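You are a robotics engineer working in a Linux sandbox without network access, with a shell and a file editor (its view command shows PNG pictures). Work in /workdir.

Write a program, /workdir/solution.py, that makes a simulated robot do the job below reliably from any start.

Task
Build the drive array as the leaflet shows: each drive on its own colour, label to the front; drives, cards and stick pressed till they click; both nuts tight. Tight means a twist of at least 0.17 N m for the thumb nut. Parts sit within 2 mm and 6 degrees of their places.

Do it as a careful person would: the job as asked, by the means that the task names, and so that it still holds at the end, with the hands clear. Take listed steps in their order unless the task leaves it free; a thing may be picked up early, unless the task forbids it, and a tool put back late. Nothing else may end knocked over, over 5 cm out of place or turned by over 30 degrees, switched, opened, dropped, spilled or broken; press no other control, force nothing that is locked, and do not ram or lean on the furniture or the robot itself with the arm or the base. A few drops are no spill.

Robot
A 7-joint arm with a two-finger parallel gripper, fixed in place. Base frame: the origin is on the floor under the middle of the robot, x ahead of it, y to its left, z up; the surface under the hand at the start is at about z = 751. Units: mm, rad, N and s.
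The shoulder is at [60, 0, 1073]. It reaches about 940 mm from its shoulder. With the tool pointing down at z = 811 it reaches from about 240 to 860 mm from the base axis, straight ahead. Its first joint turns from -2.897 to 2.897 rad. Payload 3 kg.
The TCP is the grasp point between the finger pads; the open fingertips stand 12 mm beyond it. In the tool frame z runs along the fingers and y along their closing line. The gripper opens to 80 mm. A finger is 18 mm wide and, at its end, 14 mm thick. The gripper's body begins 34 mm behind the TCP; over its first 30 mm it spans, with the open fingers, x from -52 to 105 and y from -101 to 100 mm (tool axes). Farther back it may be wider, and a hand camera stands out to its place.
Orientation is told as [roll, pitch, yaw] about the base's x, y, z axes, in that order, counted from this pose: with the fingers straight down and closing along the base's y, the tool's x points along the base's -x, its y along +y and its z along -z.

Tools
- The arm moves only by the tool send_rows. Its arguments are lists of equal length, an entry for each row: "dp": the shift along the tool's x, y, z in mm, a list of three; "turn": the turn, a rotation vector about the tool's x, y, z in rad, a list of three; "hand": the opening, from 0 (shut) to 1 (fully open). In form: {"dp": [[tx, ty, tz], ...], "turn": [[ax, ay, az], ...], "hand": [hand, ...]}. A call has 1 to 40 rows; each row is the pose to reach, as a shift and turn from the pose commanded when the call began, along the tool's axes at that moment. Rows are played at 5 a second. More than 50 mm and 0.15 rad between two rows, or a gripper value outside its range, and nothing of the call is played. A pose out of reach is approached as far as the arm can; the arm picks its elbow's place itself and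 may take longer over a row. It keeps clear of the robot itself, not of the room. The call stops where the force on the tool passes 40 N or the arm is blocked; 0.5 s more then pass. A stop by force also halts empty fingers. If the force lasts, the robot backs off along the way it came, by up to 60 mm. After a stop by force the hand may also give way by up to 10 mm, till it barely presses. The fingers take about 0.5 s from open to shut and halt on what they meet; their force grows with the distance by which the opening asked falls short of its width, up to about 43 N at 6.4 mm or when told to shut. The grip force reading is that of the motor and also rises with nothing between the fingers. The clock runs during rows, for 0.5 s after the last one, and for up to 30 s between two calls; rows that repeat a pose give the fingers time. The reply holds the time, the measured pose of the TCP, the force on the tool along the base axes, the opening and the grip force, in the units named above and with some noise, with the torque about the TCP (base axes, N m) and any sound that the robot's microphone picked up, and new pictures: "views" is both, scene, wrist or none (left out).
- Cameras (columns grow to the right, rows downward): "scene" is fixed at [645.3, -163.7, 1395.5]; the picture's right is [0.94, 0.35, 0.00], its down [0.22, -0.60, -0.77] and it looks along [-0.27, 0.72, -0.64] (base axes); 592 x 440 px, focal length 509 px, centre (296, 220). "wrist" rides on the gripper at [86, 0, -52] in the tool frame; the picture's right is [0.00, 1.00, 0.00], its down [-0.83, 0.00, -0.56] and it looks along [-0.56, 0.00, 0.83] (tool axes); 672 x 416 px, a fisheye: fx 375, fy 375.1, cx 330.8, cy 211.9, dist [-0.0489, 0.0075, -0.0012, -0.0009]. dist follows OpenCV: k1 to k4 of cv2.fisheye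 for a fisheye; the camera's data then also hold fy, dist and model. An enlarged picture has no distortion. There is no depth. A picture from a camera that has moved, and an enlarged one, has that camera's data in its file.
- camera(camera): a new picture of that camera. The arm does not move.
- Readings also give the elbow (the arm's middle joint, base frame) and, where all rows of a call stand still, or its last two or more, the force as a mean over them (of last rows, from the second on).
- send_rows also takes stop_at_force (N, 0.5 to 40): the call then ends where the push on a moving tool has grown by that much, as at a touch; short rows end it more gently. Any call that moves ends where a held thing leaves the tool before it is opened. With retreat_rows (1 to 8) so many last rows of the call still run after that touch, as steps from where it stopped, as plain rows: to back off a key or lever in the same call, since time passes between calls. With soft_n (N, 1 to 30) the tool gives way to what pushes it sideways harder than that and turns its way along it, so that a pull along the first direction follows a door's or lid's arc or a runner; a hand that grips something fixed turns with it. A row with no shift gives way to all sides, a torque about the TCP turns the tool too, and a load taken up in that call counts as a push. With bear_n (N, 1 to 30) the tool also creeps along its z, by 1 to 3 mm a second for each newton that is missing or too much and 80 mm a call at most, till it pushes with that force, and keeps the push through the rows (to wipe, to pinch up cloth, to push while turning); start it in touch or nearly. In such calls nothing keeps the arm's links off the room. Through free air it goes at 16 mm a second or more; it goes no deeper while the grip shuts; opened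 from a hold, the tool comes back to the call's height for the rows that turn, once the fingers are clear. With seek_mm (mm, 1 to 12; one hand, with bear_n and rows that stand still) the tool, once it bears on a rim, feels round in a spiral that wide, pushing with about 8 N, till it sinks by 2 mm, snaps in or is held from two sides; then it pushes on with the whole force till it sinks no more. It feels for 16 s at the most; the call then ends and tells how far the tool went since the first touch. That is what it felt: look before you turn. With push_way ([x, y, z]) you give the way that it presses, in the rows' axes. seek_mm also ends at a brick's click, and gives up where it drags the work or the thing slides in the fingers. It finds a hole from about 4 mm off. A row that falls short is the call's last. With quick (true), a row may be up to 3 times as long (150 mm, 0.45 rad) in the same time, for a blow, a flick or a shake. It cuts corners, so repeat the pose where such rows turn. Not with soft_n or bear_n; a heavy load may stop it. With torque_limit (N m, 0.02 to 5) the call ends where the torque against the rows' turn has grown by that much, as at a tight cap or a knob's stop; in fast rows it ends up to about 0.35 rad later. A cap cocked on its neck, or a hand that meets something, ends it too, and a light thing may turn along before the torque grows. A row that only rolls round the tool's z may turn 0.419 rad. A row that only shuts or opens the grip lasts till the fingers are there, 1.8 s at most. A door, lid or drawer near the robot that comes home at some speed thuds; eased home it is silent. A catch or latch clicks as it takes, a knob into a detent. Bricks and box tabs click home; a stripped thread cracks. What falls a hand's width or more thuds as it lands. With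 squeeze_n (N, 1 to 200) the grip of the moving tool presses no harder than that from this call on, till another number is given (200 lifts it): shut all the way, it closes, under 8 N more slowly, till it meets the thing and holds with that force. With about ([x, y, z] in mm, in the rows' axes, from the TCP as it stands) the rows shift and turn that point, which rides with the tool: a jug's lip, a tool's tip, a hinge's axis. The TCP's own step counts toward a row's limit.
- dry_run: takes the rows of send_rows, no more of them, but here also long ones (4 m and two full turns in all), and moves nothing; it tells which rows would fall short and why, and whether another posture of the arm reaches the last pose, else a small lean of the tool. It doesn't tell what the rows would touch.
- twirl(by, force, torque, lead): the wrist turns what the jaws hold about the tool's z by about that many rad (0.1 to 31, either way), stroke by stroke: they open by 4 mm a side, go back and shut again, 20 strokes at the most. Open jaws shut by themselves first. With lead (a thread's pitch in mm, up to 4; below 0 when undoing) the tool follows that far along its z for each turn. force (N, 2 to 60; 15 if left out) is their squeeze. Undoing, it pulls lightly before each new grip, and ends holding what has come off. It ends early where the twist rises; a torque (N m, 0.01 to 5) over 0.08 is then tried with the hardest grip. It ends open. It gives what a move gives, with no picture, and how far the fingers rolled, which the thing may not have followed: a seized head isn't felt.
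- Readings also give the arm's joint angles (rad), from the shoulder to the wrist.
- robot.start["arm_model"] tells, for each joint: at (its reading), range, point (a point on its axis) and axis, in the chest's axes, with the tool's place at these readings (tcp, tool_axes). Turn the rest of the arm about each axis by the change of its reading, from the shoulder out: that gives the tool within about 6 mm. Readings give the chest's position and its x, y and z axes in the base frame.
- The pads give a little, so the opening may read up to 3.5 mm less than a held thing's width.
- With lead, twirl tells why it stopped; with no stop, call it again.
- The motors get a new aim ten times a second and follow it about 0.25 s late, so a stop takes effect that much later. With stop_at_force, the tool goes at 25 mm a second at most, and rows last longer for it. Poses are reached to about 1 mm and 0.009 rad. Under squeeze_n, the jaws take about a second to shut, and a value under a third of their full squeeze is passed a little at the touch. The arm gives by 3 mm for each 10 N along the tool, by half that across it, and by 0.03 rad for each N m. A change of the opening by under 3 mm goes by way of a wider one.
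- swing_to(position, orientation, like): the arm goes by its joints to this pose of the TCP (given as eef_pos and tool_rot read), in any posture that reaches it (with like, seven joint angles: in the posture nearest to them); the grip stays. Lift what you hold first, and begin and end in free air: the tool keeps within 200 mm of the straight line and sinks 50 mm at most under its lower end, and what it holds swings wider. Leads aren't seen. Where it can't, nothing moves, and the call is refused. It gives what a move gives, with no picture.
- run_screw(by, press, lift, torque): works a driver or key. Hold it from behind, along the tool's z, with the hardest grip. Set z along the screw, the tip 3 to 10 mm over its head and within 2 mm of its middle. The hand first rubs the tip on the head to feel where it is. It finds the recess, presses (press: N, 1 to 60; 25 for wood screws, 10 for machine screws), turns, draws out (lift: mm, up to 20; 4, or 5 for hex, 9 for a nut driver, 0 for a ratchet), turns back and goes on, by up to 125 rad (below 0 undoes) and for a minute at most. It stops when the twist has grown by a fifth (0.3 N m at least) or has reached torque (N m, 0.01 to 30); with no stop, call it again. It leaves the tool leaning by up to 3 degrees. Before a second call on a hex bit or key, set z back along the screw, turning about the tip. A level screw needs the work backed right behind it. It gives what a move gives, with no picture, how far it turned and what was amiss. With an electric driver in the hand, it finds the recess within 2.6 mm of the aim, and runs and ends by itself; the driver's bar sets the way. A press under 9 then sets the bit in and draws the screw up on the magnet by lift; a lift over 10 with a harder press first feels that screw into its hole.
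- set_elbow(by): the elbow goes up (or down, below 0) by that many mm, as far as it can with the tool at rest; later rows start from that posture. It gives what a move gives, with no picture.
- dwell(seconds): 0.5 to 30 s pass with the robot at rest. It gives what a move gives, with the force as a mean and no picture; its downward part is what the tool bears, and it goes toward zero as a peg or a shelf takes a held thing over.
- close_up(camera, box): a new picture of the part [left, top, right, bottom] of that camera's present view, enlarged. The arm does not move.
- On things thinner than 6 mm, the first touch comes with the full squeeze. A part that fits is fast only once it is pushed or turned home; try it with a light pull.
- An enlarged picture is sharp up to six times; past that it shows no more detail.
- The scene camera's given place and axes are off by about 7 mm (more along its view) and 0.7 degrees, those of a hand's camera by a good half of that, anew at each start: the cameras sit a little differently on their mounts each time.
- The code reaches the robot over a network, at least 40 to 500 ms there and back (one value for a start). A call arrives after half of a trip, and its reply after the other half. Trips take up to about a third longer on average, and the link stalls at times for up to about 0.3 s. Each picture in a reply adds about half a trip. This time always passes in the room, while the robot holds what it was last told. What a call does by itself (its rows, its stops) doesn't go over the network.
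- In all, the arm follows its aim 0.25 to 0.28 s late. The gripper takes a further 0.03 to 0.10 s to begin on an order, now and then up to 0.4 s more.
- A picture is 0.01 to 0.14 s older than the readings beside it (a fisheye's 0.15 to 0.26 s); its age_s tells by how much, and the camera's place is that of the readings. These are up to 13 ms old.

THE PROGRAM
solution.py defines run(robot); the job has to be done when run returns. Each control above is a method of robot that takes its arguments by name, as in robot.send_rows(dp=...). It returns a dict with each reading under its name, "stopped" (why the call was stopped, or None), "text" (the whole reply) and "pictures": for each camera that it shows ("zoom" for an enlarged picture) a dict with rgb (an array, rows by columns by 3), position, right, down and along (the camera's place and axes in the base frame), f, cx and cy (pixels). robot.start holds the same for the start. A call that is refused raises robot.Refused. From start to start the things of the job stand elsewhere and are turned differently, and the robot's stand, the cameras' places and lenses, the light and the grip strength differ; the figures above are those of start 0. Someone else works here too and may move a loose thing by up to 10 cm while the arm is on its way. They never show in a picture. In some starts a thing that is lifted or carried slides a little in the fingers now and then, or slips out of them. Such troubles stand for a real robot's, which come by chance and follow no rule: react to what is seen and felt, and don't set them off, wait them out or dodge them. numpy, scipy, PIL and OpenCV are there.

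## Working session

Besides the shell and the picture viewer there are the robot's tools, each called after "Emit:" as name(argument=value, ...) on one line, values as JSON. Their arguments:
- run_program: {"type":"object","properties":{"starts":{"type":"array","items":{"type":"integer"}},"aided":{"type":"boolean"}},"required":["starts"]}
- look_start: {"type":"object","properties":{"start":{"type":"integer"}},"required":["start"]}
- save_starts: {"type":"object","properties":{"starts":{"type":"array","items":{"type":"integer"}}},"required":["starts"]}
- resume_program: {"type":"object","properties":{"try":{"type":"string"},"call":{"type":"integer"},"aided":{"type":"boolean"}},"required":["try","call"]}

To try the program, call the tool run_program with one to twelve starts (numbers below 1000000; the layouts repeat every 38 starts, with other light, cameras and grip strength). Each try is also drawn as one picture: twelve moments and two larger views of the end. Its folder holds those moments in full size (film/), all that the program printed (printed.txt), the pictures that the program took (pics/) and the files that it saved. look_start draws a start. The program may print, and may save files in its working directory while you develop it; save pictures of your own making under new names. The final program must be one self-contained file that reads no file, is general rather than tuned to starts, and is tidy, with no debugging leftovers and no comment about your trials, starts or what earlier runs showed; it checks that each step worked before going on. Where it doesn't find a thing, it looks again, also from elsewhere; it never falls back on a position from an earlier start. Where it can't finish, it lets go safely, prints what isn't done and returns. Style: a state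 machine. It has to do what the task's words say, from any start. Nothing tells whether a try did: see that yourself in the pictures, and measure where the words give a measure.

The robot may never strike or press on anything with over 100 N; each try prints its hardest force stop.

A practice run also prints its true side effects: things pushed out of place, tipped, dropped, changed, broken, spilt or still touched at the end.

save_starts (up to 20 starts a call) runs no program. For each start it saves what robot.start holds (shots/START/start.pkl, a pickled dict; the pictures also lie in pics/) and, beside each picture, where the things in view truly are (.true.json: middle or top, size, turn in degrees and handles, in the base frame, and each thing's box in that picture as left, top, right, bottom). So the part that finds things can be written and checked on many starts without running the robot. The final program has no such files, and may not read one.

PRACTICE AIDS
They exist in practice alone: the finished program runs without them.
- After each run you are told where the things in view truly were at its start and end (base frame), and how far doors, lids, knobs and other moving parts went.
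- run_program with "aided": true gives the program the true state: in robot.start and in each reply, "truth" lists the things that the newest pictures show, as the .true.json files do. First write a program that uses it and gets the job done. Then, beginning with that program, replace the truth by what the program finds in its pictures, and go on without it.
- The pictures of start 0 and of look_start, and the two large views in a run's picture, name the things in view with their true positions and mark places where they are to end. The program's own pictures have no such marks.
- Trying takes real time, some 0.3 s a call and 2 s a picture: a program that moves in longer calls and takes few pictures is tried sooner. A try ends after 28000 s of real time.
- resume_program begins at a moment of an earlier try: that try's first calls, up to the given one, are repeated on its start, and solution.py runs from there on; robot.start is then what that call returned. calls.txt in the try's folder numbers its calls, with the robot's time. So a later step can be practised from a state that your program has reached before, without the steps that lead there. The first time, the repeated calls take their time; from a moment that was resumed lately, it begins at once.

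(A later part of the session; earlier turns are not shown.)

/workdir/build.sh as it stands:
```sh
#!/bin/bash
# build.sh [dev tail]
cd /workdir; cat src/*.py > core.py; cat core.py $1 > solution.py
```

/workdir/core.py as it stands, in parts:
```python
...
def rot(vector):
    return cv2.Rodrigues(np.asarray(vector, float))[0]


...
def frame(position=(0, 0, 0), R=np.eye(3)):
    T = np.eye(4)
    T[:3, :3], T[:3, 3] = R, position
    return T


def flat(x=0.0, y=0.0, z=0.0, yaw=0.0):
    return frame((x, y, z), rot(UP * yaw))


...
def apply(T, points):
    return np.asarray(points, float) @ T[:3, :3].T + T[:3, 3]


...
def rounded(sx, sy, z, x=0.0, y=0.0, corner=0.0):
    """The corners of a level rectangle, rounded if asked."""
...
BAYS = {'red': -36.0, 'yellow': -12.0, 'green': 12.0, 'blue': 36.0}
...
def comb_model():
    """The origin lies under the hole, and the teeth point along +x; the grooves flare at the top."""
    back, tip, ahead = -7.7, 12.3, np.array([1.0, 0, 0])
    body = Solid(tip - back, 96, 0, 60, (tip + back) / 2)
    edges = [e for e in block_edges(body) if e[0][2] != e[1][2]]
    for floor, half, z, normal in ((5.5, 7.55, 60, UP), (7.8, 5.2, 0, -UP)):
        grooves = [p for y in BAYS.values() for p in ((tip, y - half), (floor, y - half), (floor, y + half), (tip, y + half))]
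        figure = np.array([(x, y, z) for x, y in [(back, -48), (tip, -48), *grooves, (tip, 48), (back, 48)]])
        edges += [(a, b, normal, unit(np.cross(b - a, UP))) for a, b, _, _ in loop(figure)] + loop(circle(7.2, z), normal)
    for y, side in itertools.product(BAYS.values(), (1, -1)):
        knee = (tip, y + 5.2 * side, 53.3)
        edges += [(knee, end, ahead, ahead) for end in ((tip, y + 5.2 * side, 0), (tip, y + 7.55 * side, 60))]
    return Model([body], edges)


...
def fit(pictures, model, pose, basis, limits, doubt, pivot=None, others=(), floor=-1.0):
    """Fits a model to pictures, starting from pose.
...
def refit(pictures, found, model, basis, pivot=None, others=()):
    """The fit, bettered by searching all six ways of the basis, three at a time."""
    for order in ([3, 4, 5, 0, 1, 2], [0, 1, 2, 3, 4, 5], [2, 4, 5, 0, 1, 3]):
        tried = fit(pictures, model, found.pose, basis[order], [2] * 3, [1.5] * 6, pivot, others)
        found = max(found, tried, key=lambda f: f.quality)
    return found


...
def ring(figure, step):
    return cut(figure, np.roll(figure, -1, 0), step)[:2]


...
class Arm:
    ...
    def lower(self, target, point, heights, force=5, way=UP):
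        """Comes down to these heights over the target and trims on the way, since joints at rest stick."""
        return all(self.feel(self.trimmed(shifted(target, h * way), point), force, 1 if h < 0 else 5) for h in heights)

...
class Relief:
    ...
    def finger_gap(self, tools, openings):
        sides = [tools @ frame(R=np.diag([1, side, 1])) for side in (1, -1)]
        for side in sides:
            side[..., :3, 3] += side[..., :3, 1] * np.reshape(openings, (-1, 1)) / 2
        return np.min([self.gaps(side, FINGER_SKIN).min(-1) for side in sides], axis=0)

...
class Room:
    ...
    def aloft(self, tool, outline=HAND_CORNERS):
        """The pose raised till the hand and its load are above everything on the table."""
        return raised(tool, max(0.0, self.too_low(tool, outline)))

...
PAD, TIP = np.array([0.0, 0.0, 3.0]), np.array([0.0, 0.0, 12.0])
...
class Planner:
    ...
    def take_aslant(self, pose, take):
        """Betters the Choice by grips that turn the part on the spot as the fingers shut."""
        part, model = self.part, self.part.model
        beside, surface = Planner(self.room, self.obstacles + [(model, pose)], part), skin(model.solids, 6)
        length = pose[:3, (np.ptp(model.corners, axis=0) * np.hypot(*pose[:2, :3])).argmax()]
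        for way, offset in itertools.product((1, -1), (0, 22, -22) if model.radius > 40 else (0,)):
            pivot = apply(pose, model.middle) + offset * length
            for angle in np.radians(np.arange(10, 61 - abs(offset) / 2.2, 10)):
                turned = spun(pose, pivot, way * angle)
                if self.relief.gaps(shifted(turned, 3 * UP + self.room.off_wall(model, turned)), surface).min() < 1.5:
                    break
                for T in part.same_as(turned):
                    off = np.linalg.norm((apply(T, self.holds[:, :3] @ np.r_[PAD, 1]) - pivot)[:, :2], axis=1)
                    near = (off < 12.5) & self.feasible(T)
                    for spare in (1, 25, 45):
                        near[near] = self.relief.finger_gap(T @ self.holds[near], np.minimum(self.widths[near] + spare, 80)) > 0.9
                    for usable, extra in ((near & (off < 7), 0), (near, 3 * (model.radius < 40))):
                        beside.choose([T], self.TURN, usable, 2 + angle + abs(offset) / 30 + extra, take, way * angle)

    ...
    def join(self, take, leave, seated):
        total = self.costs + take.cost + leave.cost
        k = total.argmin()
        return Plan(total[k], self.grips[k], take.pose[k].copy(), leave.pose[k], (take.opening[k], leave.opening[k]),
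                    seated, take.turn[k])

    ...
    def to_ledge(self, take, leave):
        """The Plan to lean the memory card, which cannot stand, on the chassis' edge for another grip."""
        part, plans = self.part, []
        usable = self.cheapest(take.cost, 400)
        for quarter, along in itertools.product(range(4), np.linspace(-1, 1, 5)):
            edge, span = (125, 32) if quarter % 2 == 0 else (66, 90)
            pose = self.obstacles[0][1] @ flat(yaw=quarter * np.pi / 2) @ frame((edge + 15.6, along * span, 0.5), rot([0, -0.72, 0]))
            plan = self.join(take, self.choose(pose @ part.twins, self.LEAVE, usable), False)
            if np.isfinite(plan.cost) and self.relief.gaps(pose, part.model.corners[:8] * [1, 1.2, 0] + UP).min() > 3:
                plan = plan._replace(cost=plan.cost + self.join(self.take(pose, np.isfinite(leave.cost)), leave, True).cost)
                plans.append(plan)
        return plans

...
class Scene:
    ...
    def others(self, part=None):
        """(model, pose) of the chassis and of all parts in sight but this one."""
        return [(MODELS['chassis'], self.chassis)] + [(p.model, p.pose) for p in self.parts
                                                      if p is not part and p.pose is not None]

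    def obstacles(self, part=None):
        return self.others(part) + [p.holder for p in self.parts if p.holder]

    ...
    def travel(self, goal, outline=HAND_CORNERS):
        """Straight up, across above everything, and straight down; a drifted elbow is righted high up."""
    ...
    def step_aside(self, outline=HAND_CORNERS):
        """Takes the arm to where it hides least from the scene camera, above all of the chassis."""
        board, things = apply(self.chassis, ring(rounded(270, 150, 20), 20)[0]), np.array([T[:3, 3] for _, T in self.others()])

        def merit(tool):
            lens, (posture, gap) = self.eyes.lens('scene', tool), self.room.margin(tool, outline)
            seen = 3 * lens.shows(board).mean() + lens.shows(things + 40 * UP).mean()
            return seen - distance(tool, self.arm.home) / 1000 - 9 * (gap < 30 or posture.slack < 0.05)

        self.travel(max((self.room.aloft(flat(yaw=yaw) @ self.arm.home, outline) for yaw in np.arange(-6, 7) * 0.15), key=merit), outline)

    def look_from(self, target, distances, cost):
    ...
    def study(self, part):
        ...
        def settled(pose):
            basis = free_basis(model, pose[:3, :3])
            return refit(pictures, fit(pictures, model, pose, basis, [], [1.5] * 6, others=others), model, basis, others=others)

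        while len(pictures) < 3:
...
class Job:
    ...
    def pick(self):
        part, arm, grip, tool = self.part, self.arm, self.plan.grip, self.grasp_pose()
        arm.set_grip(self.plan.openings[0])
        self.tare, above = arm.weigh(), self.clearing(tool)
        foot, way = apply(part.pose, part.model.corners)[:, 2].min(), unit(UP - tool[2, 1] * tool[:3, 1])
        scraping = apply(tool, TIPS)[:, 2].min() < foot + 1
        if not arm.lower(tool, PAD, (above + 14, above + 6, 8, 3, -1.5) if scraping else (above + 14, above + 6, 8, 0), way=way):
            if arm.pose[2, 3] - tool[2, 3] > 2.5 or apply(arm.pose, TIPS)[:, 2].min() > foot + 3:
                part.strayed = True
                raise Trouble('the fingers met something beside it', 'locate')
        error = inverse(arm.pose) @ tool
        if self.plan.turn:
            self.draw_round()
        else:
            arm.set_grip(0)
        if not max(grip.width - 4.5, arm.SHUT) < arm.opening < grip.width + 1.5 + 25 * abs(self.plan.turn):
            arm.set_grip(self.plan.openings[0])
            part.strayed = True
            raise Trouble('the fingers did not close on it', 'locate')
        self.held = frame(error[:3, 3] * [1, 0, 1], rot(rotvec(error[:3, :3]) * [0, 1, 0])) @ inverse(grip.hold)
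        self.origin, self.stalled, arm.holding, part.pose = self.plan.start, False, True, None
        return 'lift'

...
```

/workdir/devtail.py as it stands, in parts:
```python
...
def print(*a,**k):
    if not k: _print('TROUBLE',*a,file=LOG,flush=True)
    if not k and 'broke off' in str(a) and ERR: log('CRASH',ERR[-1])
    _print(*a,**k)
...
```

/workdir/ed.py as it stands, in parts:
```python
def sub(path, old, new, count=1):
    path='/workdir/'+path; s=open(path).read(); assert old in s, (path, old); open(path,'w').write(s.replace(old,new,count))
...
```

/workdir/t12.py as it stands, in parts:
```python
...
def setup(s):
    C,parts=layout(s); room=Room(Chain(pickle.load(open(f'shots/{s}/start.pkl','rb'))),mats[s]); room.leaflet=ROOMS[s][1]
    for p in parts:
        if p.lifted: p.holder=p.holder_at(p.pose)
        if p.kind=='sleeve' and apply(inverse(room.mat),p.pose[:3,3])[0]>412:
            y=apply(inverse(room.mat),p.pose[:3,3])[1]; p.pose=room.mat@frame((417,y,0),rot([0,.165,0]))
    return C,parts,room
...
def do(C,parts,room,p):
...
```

```bash
cd /workdir && cat src/10_head.py; sed -n 1,95p src/20_models.py
```

```text
"""Builds the drive array that the leaflet shows.

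Every part is found by fitting the edges of its model to pictures of the hand camera, which is
first calibrated on the chassis.  A grip is chosen that is free at the part's stand and at its
seat, the part is measured again in the fingers, and it is set in by feel.  A state machine
(class Job) takes the parts in the leaflet's order and checks every step before the next.

Units are mm, rad and N.  Poses are 4x4 matrices in the base frame.  A part's own frame has its
origin in the middle of its foot, with z up.
"""
import functools
import itertools
from collections import namedtuple

import cv2
import numpy as np
from scipy.optimize import least_squares
from scipy.spatial.transform import Rotation

UP = np.array([0.0, 0.0, 1.0])
TOOL_DOWN = np.diag([-1.0, 1.0, -1.0])


# ----------------------------------------------------------------------------- geometry

def rot(vector):
    return cv2.Rodrigues(np.asarray(vector, float))[0]


def rotvec(R):
    return Rotation.from_matrix(R).as_rotvec()


def frame(position=(0, 0, 0), R=np.eye(3)):
    T = np.eye(4)
    T[:3, :3], T[:3, 3] = R, position
    return T


def flat(x=0.0, y=0.0, z=0.0, yaw=0.0):
    return frame((x, y, z), rot(UP * yaw))


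def inverse(T):
    return frame(-T[:3, :3].T @ T[:3, 3], T[:3, :3].T)


def apply(T, points):
    return np.asarray(points, float) @ T[:3, :3].T + T[:3, 3]


def placed(poses, points):
    """Points, for each of many poses."""
    return points @ np.swapaxes(poses[..., :3, :3], -1, -2) + poses[..., None, :3, 3]


def shifted(T, by):
    return frame(T[:3, 3] + by, T[:3, :3])


def raised(T, by):
    return shifted(T, UP * by)


def yaw_of(T):
    return np.arctan2(T[1, 0], T[0, 0])


def lean_of(T):
    return np.arccos(min(1.0, abs(T[2, 2])))


def upright(T):
    return T[2, 2] > 0.85


def angle_between(A, B):
    return np.linalg.norm(rotvec(A[:3, :3].T @ B[:3, :3]))


def distance(A, B):
    return np.linalg.norm(A[:3, 3] - B[:3, 3])


def unit(v):
    return v / (np.linalg.norm(v, axis=-1, keepdims=True) + 1e-12)


def wrapped(angle, period=2 * np.pi):
    return (angle + period / 2) % period - period / 2


def spaced(low, high, step):
    return np.linspace(low, high, max(2, int(np.ceil((high - low) / step)) + 1))


# ----------------------------------------------------------------------------- models

class Solid:
    """An upright block; `corner` rounds its upright edges and `bevel` its level ones."""

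    def __init__(self, sx, sy, z0, z1, x=0.0, y=0.0, corner=0.0, bevel=0.0):
        self.middle = np.array([x, y, (z0 + z1) / 2])
        self.half = np.array([sx, sy, z1 - z0]) / 2
        self.corner, self.bevel = corner, bevel

    def vertices(self):
        rings = []
        for a in np.linspace(0, np.pi / 2, 4 if self.bevel else 1):
            inset, rise = self.bevel * (1 - np.cos(a)), self.half[2] - self.bevel * (1 - np.sin(a))
            sx, sy = 2 * (self.half[:2] - inset)
            rings += [rounded(sx, sy, z, corner=max(0.0, self.corner - inset)) for z in (-rise, rise)]
        return np.vstack(rings) + self.middle

    def gap(self, points):
        """Distance of points from the block, below zero inside it."""
        d = np.abs(points - self.middle) - self.half
        d2 = d[..., :2] + self.corner
        side = np.linalg.norm(np.maximum(d2, 0), axis=-1) + np.minimum(d2.max(-1), 0) - self.corner
        d = np.stack([side, d[..., 2]], -1)
        return np.linalg.norm(np.maximum(d, 0), axis=-1) + np.minimum(d.max(-1), 0)

    def hides(self, eye, points, margin):
        """Whether the block, grown by margin, lies between the eye and each point."""
        half = self.half + margin
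        if margin < 0:
            half = half - 0.45 * self.bevel - np.array([0.3, 0.3, 0]) * self.corner
        way = points - eye
        way = np.where(np.abs(way) < 1e-9, 1e-9, way)
        a, b = (self.middle - half - eye) / way, (self.middle + half - eye) / way
        enter, leave = np.minimum(a, b).max(-1), np.maximum(a, b).min(-1)
        return (enter < leave) & (enter < 1) & (leave > 0)


def disc(diameter, z0, z1, x=0.0, y=0.0, bevel=0.0):
    return Solid(diameter, diameter, z0, z1, x, y, diameter / 2, bevel)


def rounded(sx, sy, z, x=0.0, y=0.0, corner=0.0):
    """The corners of a level rectangle, rounded if asked."""
    points = []
    steps = np.linspace(0, np.pi / 2, 1 if corner == 0 else 4 if corner < 5 else 9)
    for k, (u, v) in enumerate(((1, 1), (-1, 1), (-1, -1), (1, -1))):
        for a in steps + k * np.pi / 2:
            points.append([x + u * (sx / 2 - corner) + corner * np.cos(a),
                           y + v * (sy / 2 - corner) + corner * np.sin(a), z])
    return np.array(points)


def circle(diameter, z, x=0.0, y=0.0):
    a = np.arange(16) * np.pi / 8
    r = diameter / 2 * 1.013
    return np.c_[x + r * np.cos(a), y + r * np.sin(a), np.full(16, z)]


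def loop(points, normal=UP):
    """Edges (start, end, normals of the two faces beside it) round a flat figure."""
    return [(a, b, normal, normal) for a, b in zip(points, np.roll(points, -1, 0))]


def block_edges(solid):
    edges, axes = [], np.eye(3)
    for k, u, v in itertools.product(range(3), (-1, 1), (-1, 1)):
        n1, n2 = u * axes[(k + 1) % 3], v * axes[(k + 2) % 3]
        mid = solid.middle + (n1 + n2) * solid.half
        edges.append((mid - axes[k] * solid.half, mid + axes[k] * solid.half, n1, n2))
    return edges


def cut(starts, ends, step):
    """Cuts segments into pieces: their middles, their spans and the segments they stem from."""
    length = np.linalg.norm(ends - starts, axis=1)
    count = np.where(length > 0.25, np.ceil(length / step), 0).astype(int)
    source = np.repeat(np.arange(len(starts)), count)
    place = np.arange(len(source)) - np.repeat(np.cumsum(count) - count, count) + 0.5
    span = (ends - starts)[source] / count[source, None]
    return starts[source] + span * place[:, None], span, source


class Model:
    """solids: what takes up room; edges: sharp lines; curved: solids seen by their outline."""

    def __init__(self, solids, edges=(), curved=(), step=5.0):
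        self.solids, self.step = list(solids), step
        self.curved = [s.vertices() for s in curved]
        self.corners = np.vstack([s.vertices() for s in solids])
        self.height = self.corners[:, 2].max()
        self.middle = UP * self.height / 2
        self.radius = np.linalg.norm(self.corners - self.middle, axis=1).max()
        edges = np.array(edges, float).reshape(-1, 4, 3)
```

```bash
cd /workdir && cat > e1.py <<'EOF'
from ed import *
sub(M,"""        grooves = [p for y in BAYS.values() for p in ((tip, y - half), (floor, y - half), (floor, y + half), (tip, y + half))]
""","""        groove = ((tip, -half), (floor, -half), (floor, half), (tip, half))
        grooves = [(x, bay + y) for bay in BAYS.values() for x, y in groove]
""")
sub(P,"""                        near[near] = self.relief.finger_gap(T @ self.holds[near], np.minimum(self.widths[near] + spare, 80)) > 0.9
""","""                        openings = np.minimum(self.widths[near] + spare, 80)
                        near[near] = self.relief.finger_gap(T @ self.holds[near], openings) > 0.9
""")
sub(P,"""            pose = self.obstacles[0][1] @ flat(yaw=quarter * np.pi / 2) @ frame((edge + 15.6, along * span, 0.5), rot([0, -0.72, 0]))
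""","""            side = self.obstacles[0][1] @ flat(yaw=quarter * np.pi / 2)
            pose = side @ frame((edge + 15.6, along * span, 0.5), rot([0, -0.72, 0]))
""")
sub(S,"""        board, things = apply(self.chassis, ring(rounded(270, 150, 20), 20)[0]), np.array([T[:3, 3] for _, T in self.others()])
""","""        board = apply(self.chassis, ring(rounded(270, 150, 20), 20)[0])
        things = np.array([T[:3, 3] for _, T in self.others()])
""")
sub(S,"""        self.travel(max((self.room.aloft(flat(yaw=yaw) @ self.arm.home, outline) for yaw in np.arange(-6, 7) * 0.15), key=merit), outline)
""","""        tools = [self.room.aloft(flat(yaw=yaw) @ self.arm.home, outline) for yaw in np.arange(-6, 7) * 0.15]
        self.travel(max(tools, key=merit), outline)
""")
sub(S,"""            return refit(pictures, fit(pictures, model, pose, basis, [], [1.5] * 6, others=others), model, basis, others=others)
""","""            first = fit(pictures, model, pose, basis, [], [1.5] * 6, others=others)
            return refit(pictures, first, model, basis, others=others)
""")
sub(J,"""        if not arm.lower(tool, PAD, (above + 14, above + 6, 8, 3, -1.5) if scraping else (above + 14, above + 6, 8, 0), way=way):
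""","""        if not arm.lower(tool, PAD, (above + 14, above + 6, 8) + ((3, -1.5) if scraping else (0,)), way=way):
""")
EOF
python3 e1.py; ./build.sh; python3 lint.py core.py | grep -v "^free"; grep -n "total" src/35_finder.py; awk 'length>120 {print FILENAME":"FNR": "$0}' src/*.py
```

```text
undefined set()
unused ['run']
unknown attrs {'mean'}
unread attrs set()
unused local scores {'total'}
long []
75:            total, count = 0, 0.5
77:                total, count = total + seen * edge_layers(sample(picture.tone, pixels)), count + seen
78:            self.maps[z] = np.float32(total / count)
84:            total, count = 0.25 * (colour == 'mat'), 0.5
86:                total = total + seen * likeness(shade(sample(picture.rgb, pixels)) - picture.cast, colour)
88:            self.maps[z, colour] = np.float32(total / count)
94:        total = np.zeros((h, w), np.float32)
97:                total[max(0, -y):h - max(0, y), max(0, -x):w - max(0, x)] += \
99:        return total / len(points)
199:            for total, pixels, layer in zip(sums, (start, inside), (layer_of(slants), BINS)):
202:                    total += layers.take(column[:, None] + shifts, mode='clip') / len(cells.T)
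src/20_models.py:175:         edges += [(a, b, normal, unit(np.cross(b - a, UP))) for a, b, _, _ in loop(figure)] + loop(circle(7.2, z), normal)
src/35_finder.py:146:     return Template(ring(rounded(*MAT, 0), 50), [('mat', inner, 0.6), ('mat', middle, 0.5), ('mat', outer, -0.9)], np.pi)
src/35_finder.py:200:                 cells = np.int32(np.clip(np.int32((pixels + 0.5) * shrink + 40), 20, size - 21) @ row + layer * size.prod())
src/40_arm.py:48:         tcp = upper @ [self.KNEE, 0, self.UPPER] + fore @ [-self.KNEE, 0, self.FORE] + hand @ [-self.WRIST, 0, self.HAND]
src/40_arm.py:205:             data.update(zip(('right', 'down', 'along'), CAMERA_AXES @ tool[:3, :3].T), position=apply(tool, CAMERA_PLACE))
src/50_room.py:145:         tools = np.array([[frame(target - R @ (CAMERA_PLACE + d * CAMERA_AXES[2]), R) for d in distances] for R in turns])
src/55_parts.py:67:         offsets = spaced(0, reach, 11) if reach > 2 else {'drive': [0, 3, 6.5], 'sleeve': [0, 3, 6.5, 8.5]}.get(kind, [0])
src/55_parts.py:96:         face, corner = np.clip(solid.half - rounding, 1.5, solid.half), 9.2 * (abs(np.sin(angle)) + abs(np.cos(angle))) + 0.4
src/55_parts.py:295:         return (rows[:, 2] < -0.2) & (np.abs(rows[:, 1]) < (0.2 if upright(pose) else 0.5)) & (body > 1.6) & (tips > 0.3)
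src/55_parts.py:412:                 plan = plan._replace(cost=plan.cost + self.join(self.take(pose, np.isfinite(leave.cost)), leave, True).cost)
src/55_parts.py:476:                 if blocked(end) > blocked(pose) + 0.03 or toll + first.cost.min() >= min([p.cost for p in plans] + [99]):
src/60_sight.py:288:             self.look_from(apply(mat, (x + 25 * (self.surveys % 3), side * y, 0)), (320, 360), lambda tools, _, sights: (
src/60_sight.py:296:             if not part.done and part.pose is not None and self.fit_loose(part, self.pictures, part.pose, 2).quality < 0.45:
src/60_sight.py:418:             return 2 * lens.shows(probes, others).mean() - 3 * abs(abs(lens.axes[2] @ part.pose[:3, :3] @ normal) - slant)
src/60_sight.py:456:                                 [doubt] * 3 + [0.4, 0.3, 0.3], pad, self.others(part)) for start, limits, doubt in tries)
```

```bash
cd /workdir && cat src/30_vision.py | sed -n 95,243p; cat src/35_finder.py | sed -n 120,229p
```

```text
            return
        n = int(np.clip(reach * self.scale.mean(), 3, 90) / self.STEP)
        self.offsets = np.arange(-n, n + 1) * self.STEP
        across = np.arange(-n - 2, n + 3) * self.STEP
        grid = (self.pixel[:, None, None] + self.normal[:, None, None] * across[None, :, None, None]
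                + along[keep][:, None, None] * np.linspace(-0.4, 0.4, 7)[None, None, :, None])
        profile = sample(picture.tone, grid).mean(2)
        self.strength = np.linalg.norm(profile[:, 4:] - profile[:, :-4], axis=-1)

    def shift(self, pose):
        """How far, in pixels, each piece lies from where it was sampled."""
        return ((self.picture.project(apply(pose, self.points)) - self.pixel) * self.normal).sum(1)

    def merit(self, blur):
        """Strength from 0 to 1, only where it peaks, spread over blur pixels."""
        s = np.float32(self.strength)
        crisp = np.maximum(s - cv2.blur(s, (25, 1), borderType=cv2.BORDER_REPLICATE) * 0.8, 0)
        width = 2 * int(blur / self.STEP / 2) + 1
        spread = cv2.dilate(crisp / (crisp + 0.35), np.ones((1, width), np.uint8))
        return cv2.GaussianBlur(spread, (0, 0), sigmaX=0.5 + width / 4, sigmaY=0.01)

    def match(self, window):
        """Picks the likeliest step within about window mm of each piece."""
        s = self.strength
        peak = np.zeros(s.shape, bool)
        peak[:, 1:-1] = (s[:, 1:-1] > s[:, :-2]) & (s[:, 1:-1] >= s[:, 2:])
        near = np.exp(-0.5 * (self.offsets / np.maximum(window * self.scale, 1.2)[:, None]) ** 2)
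        value = peak * s / (s + 0.5) * near
        row, k = np.arange(len(s)), np.clip(value.argmax(1), 1, s.shape[1] - 2)
        a, b, c = s[row, k - 1], s[row, k], s[row, k + 1]
        self.found = self.offsets[k] + self.STEP * np.clip(0.5 * (a - c) / np.minimum(a - 2 * b + c, -1e-6), -1, 1)
        self.trust = (value[row, k] > 0.02) * np.clip((b - 0.08) / 0.5, 0, 1)

    def misfit(self, pose):
        return (self.shift(pose) - self.found) / self.scale


Fit = namedtuple('Fit', 'pose quality edges spread')


def twisted(pose, basis, x, pivot):
    """The pose moved by x along basis (rows: shift and turn about the pivot, in the model's axes)."""
    twist = x @ basis
    R = rot(twist[3:])
    return pose @ frame(twist[:3] + pivot - R @ pivot, R)


def slopes(edges, pose, basis, pivot):
    return np.stack([edges.shift(twisted(pose, basis, x, pivot)) - edges.shift(pose)
                     for x in np.eye(len(basis)) * 0.01], 1) * 100


def search(sets, pose, basis, pivot, limits):
    """The best of a grid of moves along the first rows of basis."""
    step = max(0.35, np.prod(2 * np.array(limits)) ** (1 / len(limits)) / 9000 ** (1 / len(limits)))
    grid = np.array(list(itertools.product(*[spaced(-v, v, step) for v in limits])))
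    basis = basis[:len(limits)]
    score = -0.03 * ((grid / limits) ** 2).sum(1) * sum(e.weight.sum() for e in sets) / 3
    for e in sets:
        merit = e.merit(step * e.scale.mean())
        k = np.rint((grid @ slopes(e, pose, basis, pivot).T - e.offsets[0]) / e.STEP).astype(int)
        score += merit[np.arange(len(merit)), np.clip(k, 0, merit.shape[1] - 1)] @ e.weight
    return twisted(pose, basis, grid[score.argmax()], pivot), step


def fit(pictures, model, pose, basis, limits, doubt, pivot=None, others=(), floor=-1.0):
    """Fits a model to pictures, starting from pose.

    basis: the ways it may move, each scaled to move its edges by about 1 mm.  The first
    len(limits) ways are searched that far; doubt tells how far each way is expected to be off.
    """
    pivot = model.middle if pivot is None else pivot

    def gather(at, reach):
        sets = [Edges(p, model, at, reach, others, floor) for p in pictures]
        return [e for e in sets if len(e.points)]

    while len(limits):
        sets = gather(pose, 1.2 * np.linalg.norm(limits) + 1)
        if not sets:
            break
        pose, step = search(sets, pose, basis, pivot, limits)
        limits = [min(v, 2.5 * step) for v in limits] if step > 0.6 else ()
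    start, x = pose, np.zeros(len(basis))
    for window in (0.7, 0.5, 0.35, 0.3):
        sets = gather(pose, 3 * window)
        if not sets:
            return Fit(pose, 0.0, [], np.full(len(basis), 99.0))
        for e in sets:
            e.match(window)
        J = np.vstack([slopes(e, pose, basis, pivot) / e.scale[:, None] for e in sets])
        r = np.concatenate([e.misfit(pose) for e in sets])
        tolerance = np.concatenate([np.maximum(0.6 * window, 0.6 / e.scale) for e in sets])
        w = np.concatenate([e.weight * e.trust for e in sets])
        prior, dx = np.diag(1 / np.square(doubt)), np.zeros(len(basis))
        for _ in range(4):
            agree = 1 / (1 + ((r + J @ dx) / tolerance) ** 2) ** 2
            H = J.T * (w * agree / 0.3 ** 2) @ J + prior
            dx = -np.linalg.solve(H, J.T @ (w * agree / 0.3 ** 2 * r) + prior @ x)
        x += dx
        pose = twisted(start, basis, x, pivot)
    good = np.abs(r + J @ dx) < 2 * tolerance
    quality = w[good].sum() / max(sum(e.weight.sum() for e in sets), 4.0)
    return Fit(pose, quality, sets, np.sqrt(np.diag(np.linalg.inv(H))))


def refit(pictures, found, model, basis, pivot=None, others=()):
    """The fit, bettered by searching all six ways of the basis, three at a time."""
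    for order in ([3, 4, 5, 0, 1, 2], [0, 1, 2, 3, 4, 5], [2, 4, 5, 0, 1, 3]):
        tried = fit(pictures, model, found.pose, basis[order], [2] * 3, [1.5] * 6, pivot, others)
        found = max(found, tried, key=lambda f: f.quality)
    return found


def free_basis(model, R=np.eye(3)):
    """Shift along x and y, turn about z; then shift along z, turn about x and about y; R: the model's turn."""
    return np.kron(np.diag([1, 1 / model.radius]), R)[[0, 1, 5, 2, 3, 4]]


def evidence(found, chance=0.55):
    """By how many edge pieces those that were seen exceed the share that chance may give."""
    return (found.quality - chance) * sum(e.weight.sum() for e in found.edges)


def calibrate(sights, start, fits, doubt):
    """How a camera sits (see Picture.correct) and where the models are, as far as each is in doubt.

    sights: (picture, model) pairs, with all models at the pose `start`; fits: of those models to those pictures.
    """
    basis, doubt = free_basis(MODELS['chassis']), np.array(doubt)
    sets = [e for f in fits for e in f.edges]

    def posed(x):
        for picture, _ in sights:
            picture.correct(x[:6])
        return twisted(start, basis, x[6:], np.zeros(3))

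    def misfit(x):
        pose = posed(x)
        return np.concatenate([e.misfit(pose) * np.sqrt(e.weight * e.trust) for e in sets] + [0.2 * x / doubt])

    x = np.zeros(12)
    for window, loss, scale in ((0.6, 'soft_l1', 0.5), (0.4, 'cauchy', 0.2), (0.3, 'cauchy', 0.15)):
        x = least_squares(misfit, x, bounds=(-6 * doubt, 6 * doubt), loss=loss, f_scale=scale, x_scale=doubt).x
        pose = posed(x)
        sets = [e for e in (Edges(*sight, pose, 3 * window) for sight in sights) if len(e.points)]
        for e in sets:
            e.match(window)
    return x[:6], pose, np.median(np.abs(np.concatenate([e.misfit(pose)[e.trust > 0.5] for e in sets])))


def ring(figure, step):
    return cut(figure, np.roll(figure, -1, 0), step)[:2]


def spread(pieces, count):
    """So many of the edge pieces, evenly spread along their length."""
    length = np.cumsum(np.linalg.norm(pieces[1], axis=1))
    pick = np.searchsorted(length, (np.arange(count) + 0.5) / count * length[-1])
    return pieces[0][pick], pieces[1][pick]


def lattice(xs, ys, z):
    return np.array([(x, y, z) for x in xs for y in ys], float)


def chassis_template():
    patches = [('board', lattice(range(-110, 111, 44), (-55, 55), BOARD), 0.6)]
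    patches += [(colour, lattice((-18, 0, 18), (y - 3.5, y + 3.5), 20), 0.15) for colour, y in BAYS.items()]
    return Template(ring(rounded(248, 130, BOARD), 20), patches, 2 * np.pi)


def mat_template():
    inner, outer = (ring(rounded(*MAT + 2 * d, 0), 70)[0] for d in (-25, 25))
    middle = lattice(range(-330, 331, 60), (-110, 0, 110), 0)
    return Template(ring(rounded(*MAT, 0), 50), [('mat', inner, 0.6), ('mat', middle, 0.5), ('mat', outer, -0.9)], np.pi)


def part_template(model, colours, rest=np.eye(4), period=2 * np.pi):
    """What a part shows from above as it rests; colours: one for each of its solids, or None."""
    points, spans = model.seen_edges(apply(inverse(rest), UP * 500))
    points, spans = apply(rest, points), spans @ rest[:3, :3].T
    level = np.abs(spans[:, 2]) < 0.3 * np.linalg.norm(spans, axis=1)
    patches = []
    for solid, colour in zip(model.solids, colours):
        if colour:
            corners = apply(rest, solid.vertices())
            low, high = corners.min(0), corners.max(0)
            z = 4 * int((high[2] - min(4.0, (high[2] - low[2]) / 2)) / 4 + 0.5)
            (x, y), size = (low + high)[:2] / 2, (high - low)[:2]
            for extent, weight in ((np.maximum(size - 4, 0.5), 1.0), (size + 12, -0.6)):
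                figure = rounded(*extent, z, x, y, extent.min() / (2 if size.max() < 1.1 * size.min() < 30 else 8))
                patches.append((colour, spread(ring(figure, 1), 10)[0], weight / sum(map(bool, colours))))
    return Template(spread((points[level], spans[level]), 40), patches, period)


def cube(reach):
    """The whole-numbered points that lie that far from the origin along each axis, or nearer."""
    return np.array(list(itertools.product(range(-reach, reach + 1), repeat=3)))


class Hunt:
    """Finds a part that may lie in any way, from coarse to fine; WAYS: directions all round, 15 degrees apart."""
    WAYS = unit(np.tan(np.pi / 12 * cube(3)[np.abs(cube(3)).max(1) == 3]))

    def __init__(self, pictures, part, table):
        model = part.model
        self.pictures, self.model, self.table = pictures, model, table
        self.lines = np.array([spread(model.seen_edges(model.middle + 300 * way), 32) for way in self.WAYS])
        solid = model.solids[part.colours.index(part.colour)]
        self.inside = solid.middle + 0.6 * solid.half * cube(1)[::2]
        self.likeness = [likeness(shade(p.rgb) - p.cast, part.colour) for p in pictures]

    def scores(self, poses, offsets, step):
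        """How well edges and colour match, to about that step, for each pose shifted by each offset."""
        middles = placed(poses, self.model.middle[None])[:, 0]
        spot, sums = middles.mean(0), np.zeros((2, len(poses), len(offsets)), np.float32)
        for picture, like in zip(self.pictures, self.likeness):
            shrink = 2 / step * np.linalg.norm(picture.eye - spot) / picture.f[0]
            tone, like = (cv2.resize(v, None, fx=shrink, fy=shrink, interpolation=cv2.INTER_AREA)
                          for v in (picture.tone, like))
            layers = np.pad(np.concatenate([edge_layers(tone), [like]]), [(0, 0), (40, 40), (40, 40)])
            size, row = np.array(layers.shape[:0:-1]), [1, layers.shape[2]]
            shifts = np.int32(np.rint((picture.project(spot + offsets) - picture.project(spot)) * shrink) @ row)
            sights = np.einsum('nij,ni->nj', poses[:, :3, :3], picture.eye - middles)
            points, spans = np.moveaxis(self.lines[(sights @ self.WAYS.T).argmax(1)], 1, 0)
            start, end, inside = (picture.project(placed(poses, v)) for v in (points, points + spans, self.inside))
            slants = np.arctan2(*np.moveaxis(end - start, -1, 0)[::-1])
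            for total, pixels, layer in zip(sums, (start, inside), (layer_of(slants), BINS)):
                cells = np.int32(np.clip(np.int32((pixels + 0.5) * shrink + 40), 20, size - 21) @ row + layer * size.prod())
                for column in cells.T:
                    total += layers.take(column[:, None] + shifts, mode='clip') / len(cells.T)
        sunk = placed(poses, self.model.corners)[..., 2].min(1)[:, None] + offsets[:, 2] < self.table - 1.5 * step
        return sums[0] * (0.3 * len(self.pictures) + sums[1]) * ~sunk

    def distinct(self, poses, count, step):
        """The first poses in which the part takes up different room."""
        extents = (placed(poses, self.model.corners) @ unit(cube(1)).T).max(1)
        kept = []
        for k, extent in enumerate(extents):
            if len(kept) < count and (np.abs(extents[kept] - extent).max(1) > step).all():
                kept.append(k)
        return poses[kept]

    def find(self, spot, count):
        """The likeliest poses with the part's middle near the spot."""
        back, angle = frame(-self.model.middle), np.pi / 12
        tilts = [rot(unit(np.cross(way, UP) + [1e-9, 0, 0]) * np.arccos(way[2])) for way in self.WAYS]
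        poses = np.array([frame(spot, rot(UP * k * angle) @ R) for k in range(24) for R in tilts]) @ back
        step, reach = max(self.model.radius * angle / 2, 4.0), 4
        while True:
            scores = self.scores(poses, step * cube(reach), step)
            poses[:, :3, 3] += step * cube(reach)[scores.argmax(1)]
            poses = self.distinct(poses[np.argsort(-scores.max(1))[:1500]], 40, step)
            if step < 1.3:
                return poses[:count]
            step, angle, reach = step / 2, angle / 2, 2
            turns = np.array([inverse(back) @ frame(R=rot(angle * v)) @ back for v in cube(1)])
            poses = np.vstack(poses[:, None] @ turns)
```

```bash
cd /workdir && cat > t71.py <<'EOF'
from t12 import *
rng=np.random.default_rng(int(sys.argv[1]))
for s in map(int,sys.argv[2:]):
    C,parts,room=setup(s); out=[]; t0=time.time()
    room.chain.shoulder=room.chain.shoulder+np.r_[rng.uniform(-20,20,2),0]
    for p in parts: p.pose=p.pose@frame(rng.normal(0,0.5,3),rot(rng.normal(0,0.012,3)))
    for step in sorted({p.step for p in parts}):
        L=[p for p in parts if p.step==step]; keep=[p.pose for p in L]; res=[]
        for order in itertools.permutations(L):
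            for p,T in zip(L,keep): p.pose,p.done=T,False
            r=[do(C,parts,room,p) for p in order]; res.append((sum(min(c,99) for c,_ in r),r,[p.pose for p in L]))
            if res[-1][0]<(1 if step==2 else 12): break
        _,r,poses=min(res,key=lambda v:v[0])
        for p,T in zip(L,poses): p.pose=T
        out+=[t for c,t in r if c>4.2]
    print(s,'%.0fs'%(time.time()-t0),' | '.join(out),flush=True)
EOF
(OMP_NUM_THREADS=1 OPENBLAS_NUM_THREADS=1 nohup nice -n 19 python3 t71.py 1 $(seq 0 37) > tmp/t71a.txt 2>&1 &) ; ./build.sh; cmp core.py solution.py; rm -rf tmp/src_ctx14b; cp -r src tmp/src_ctx14b
```

```text
(no output)
```

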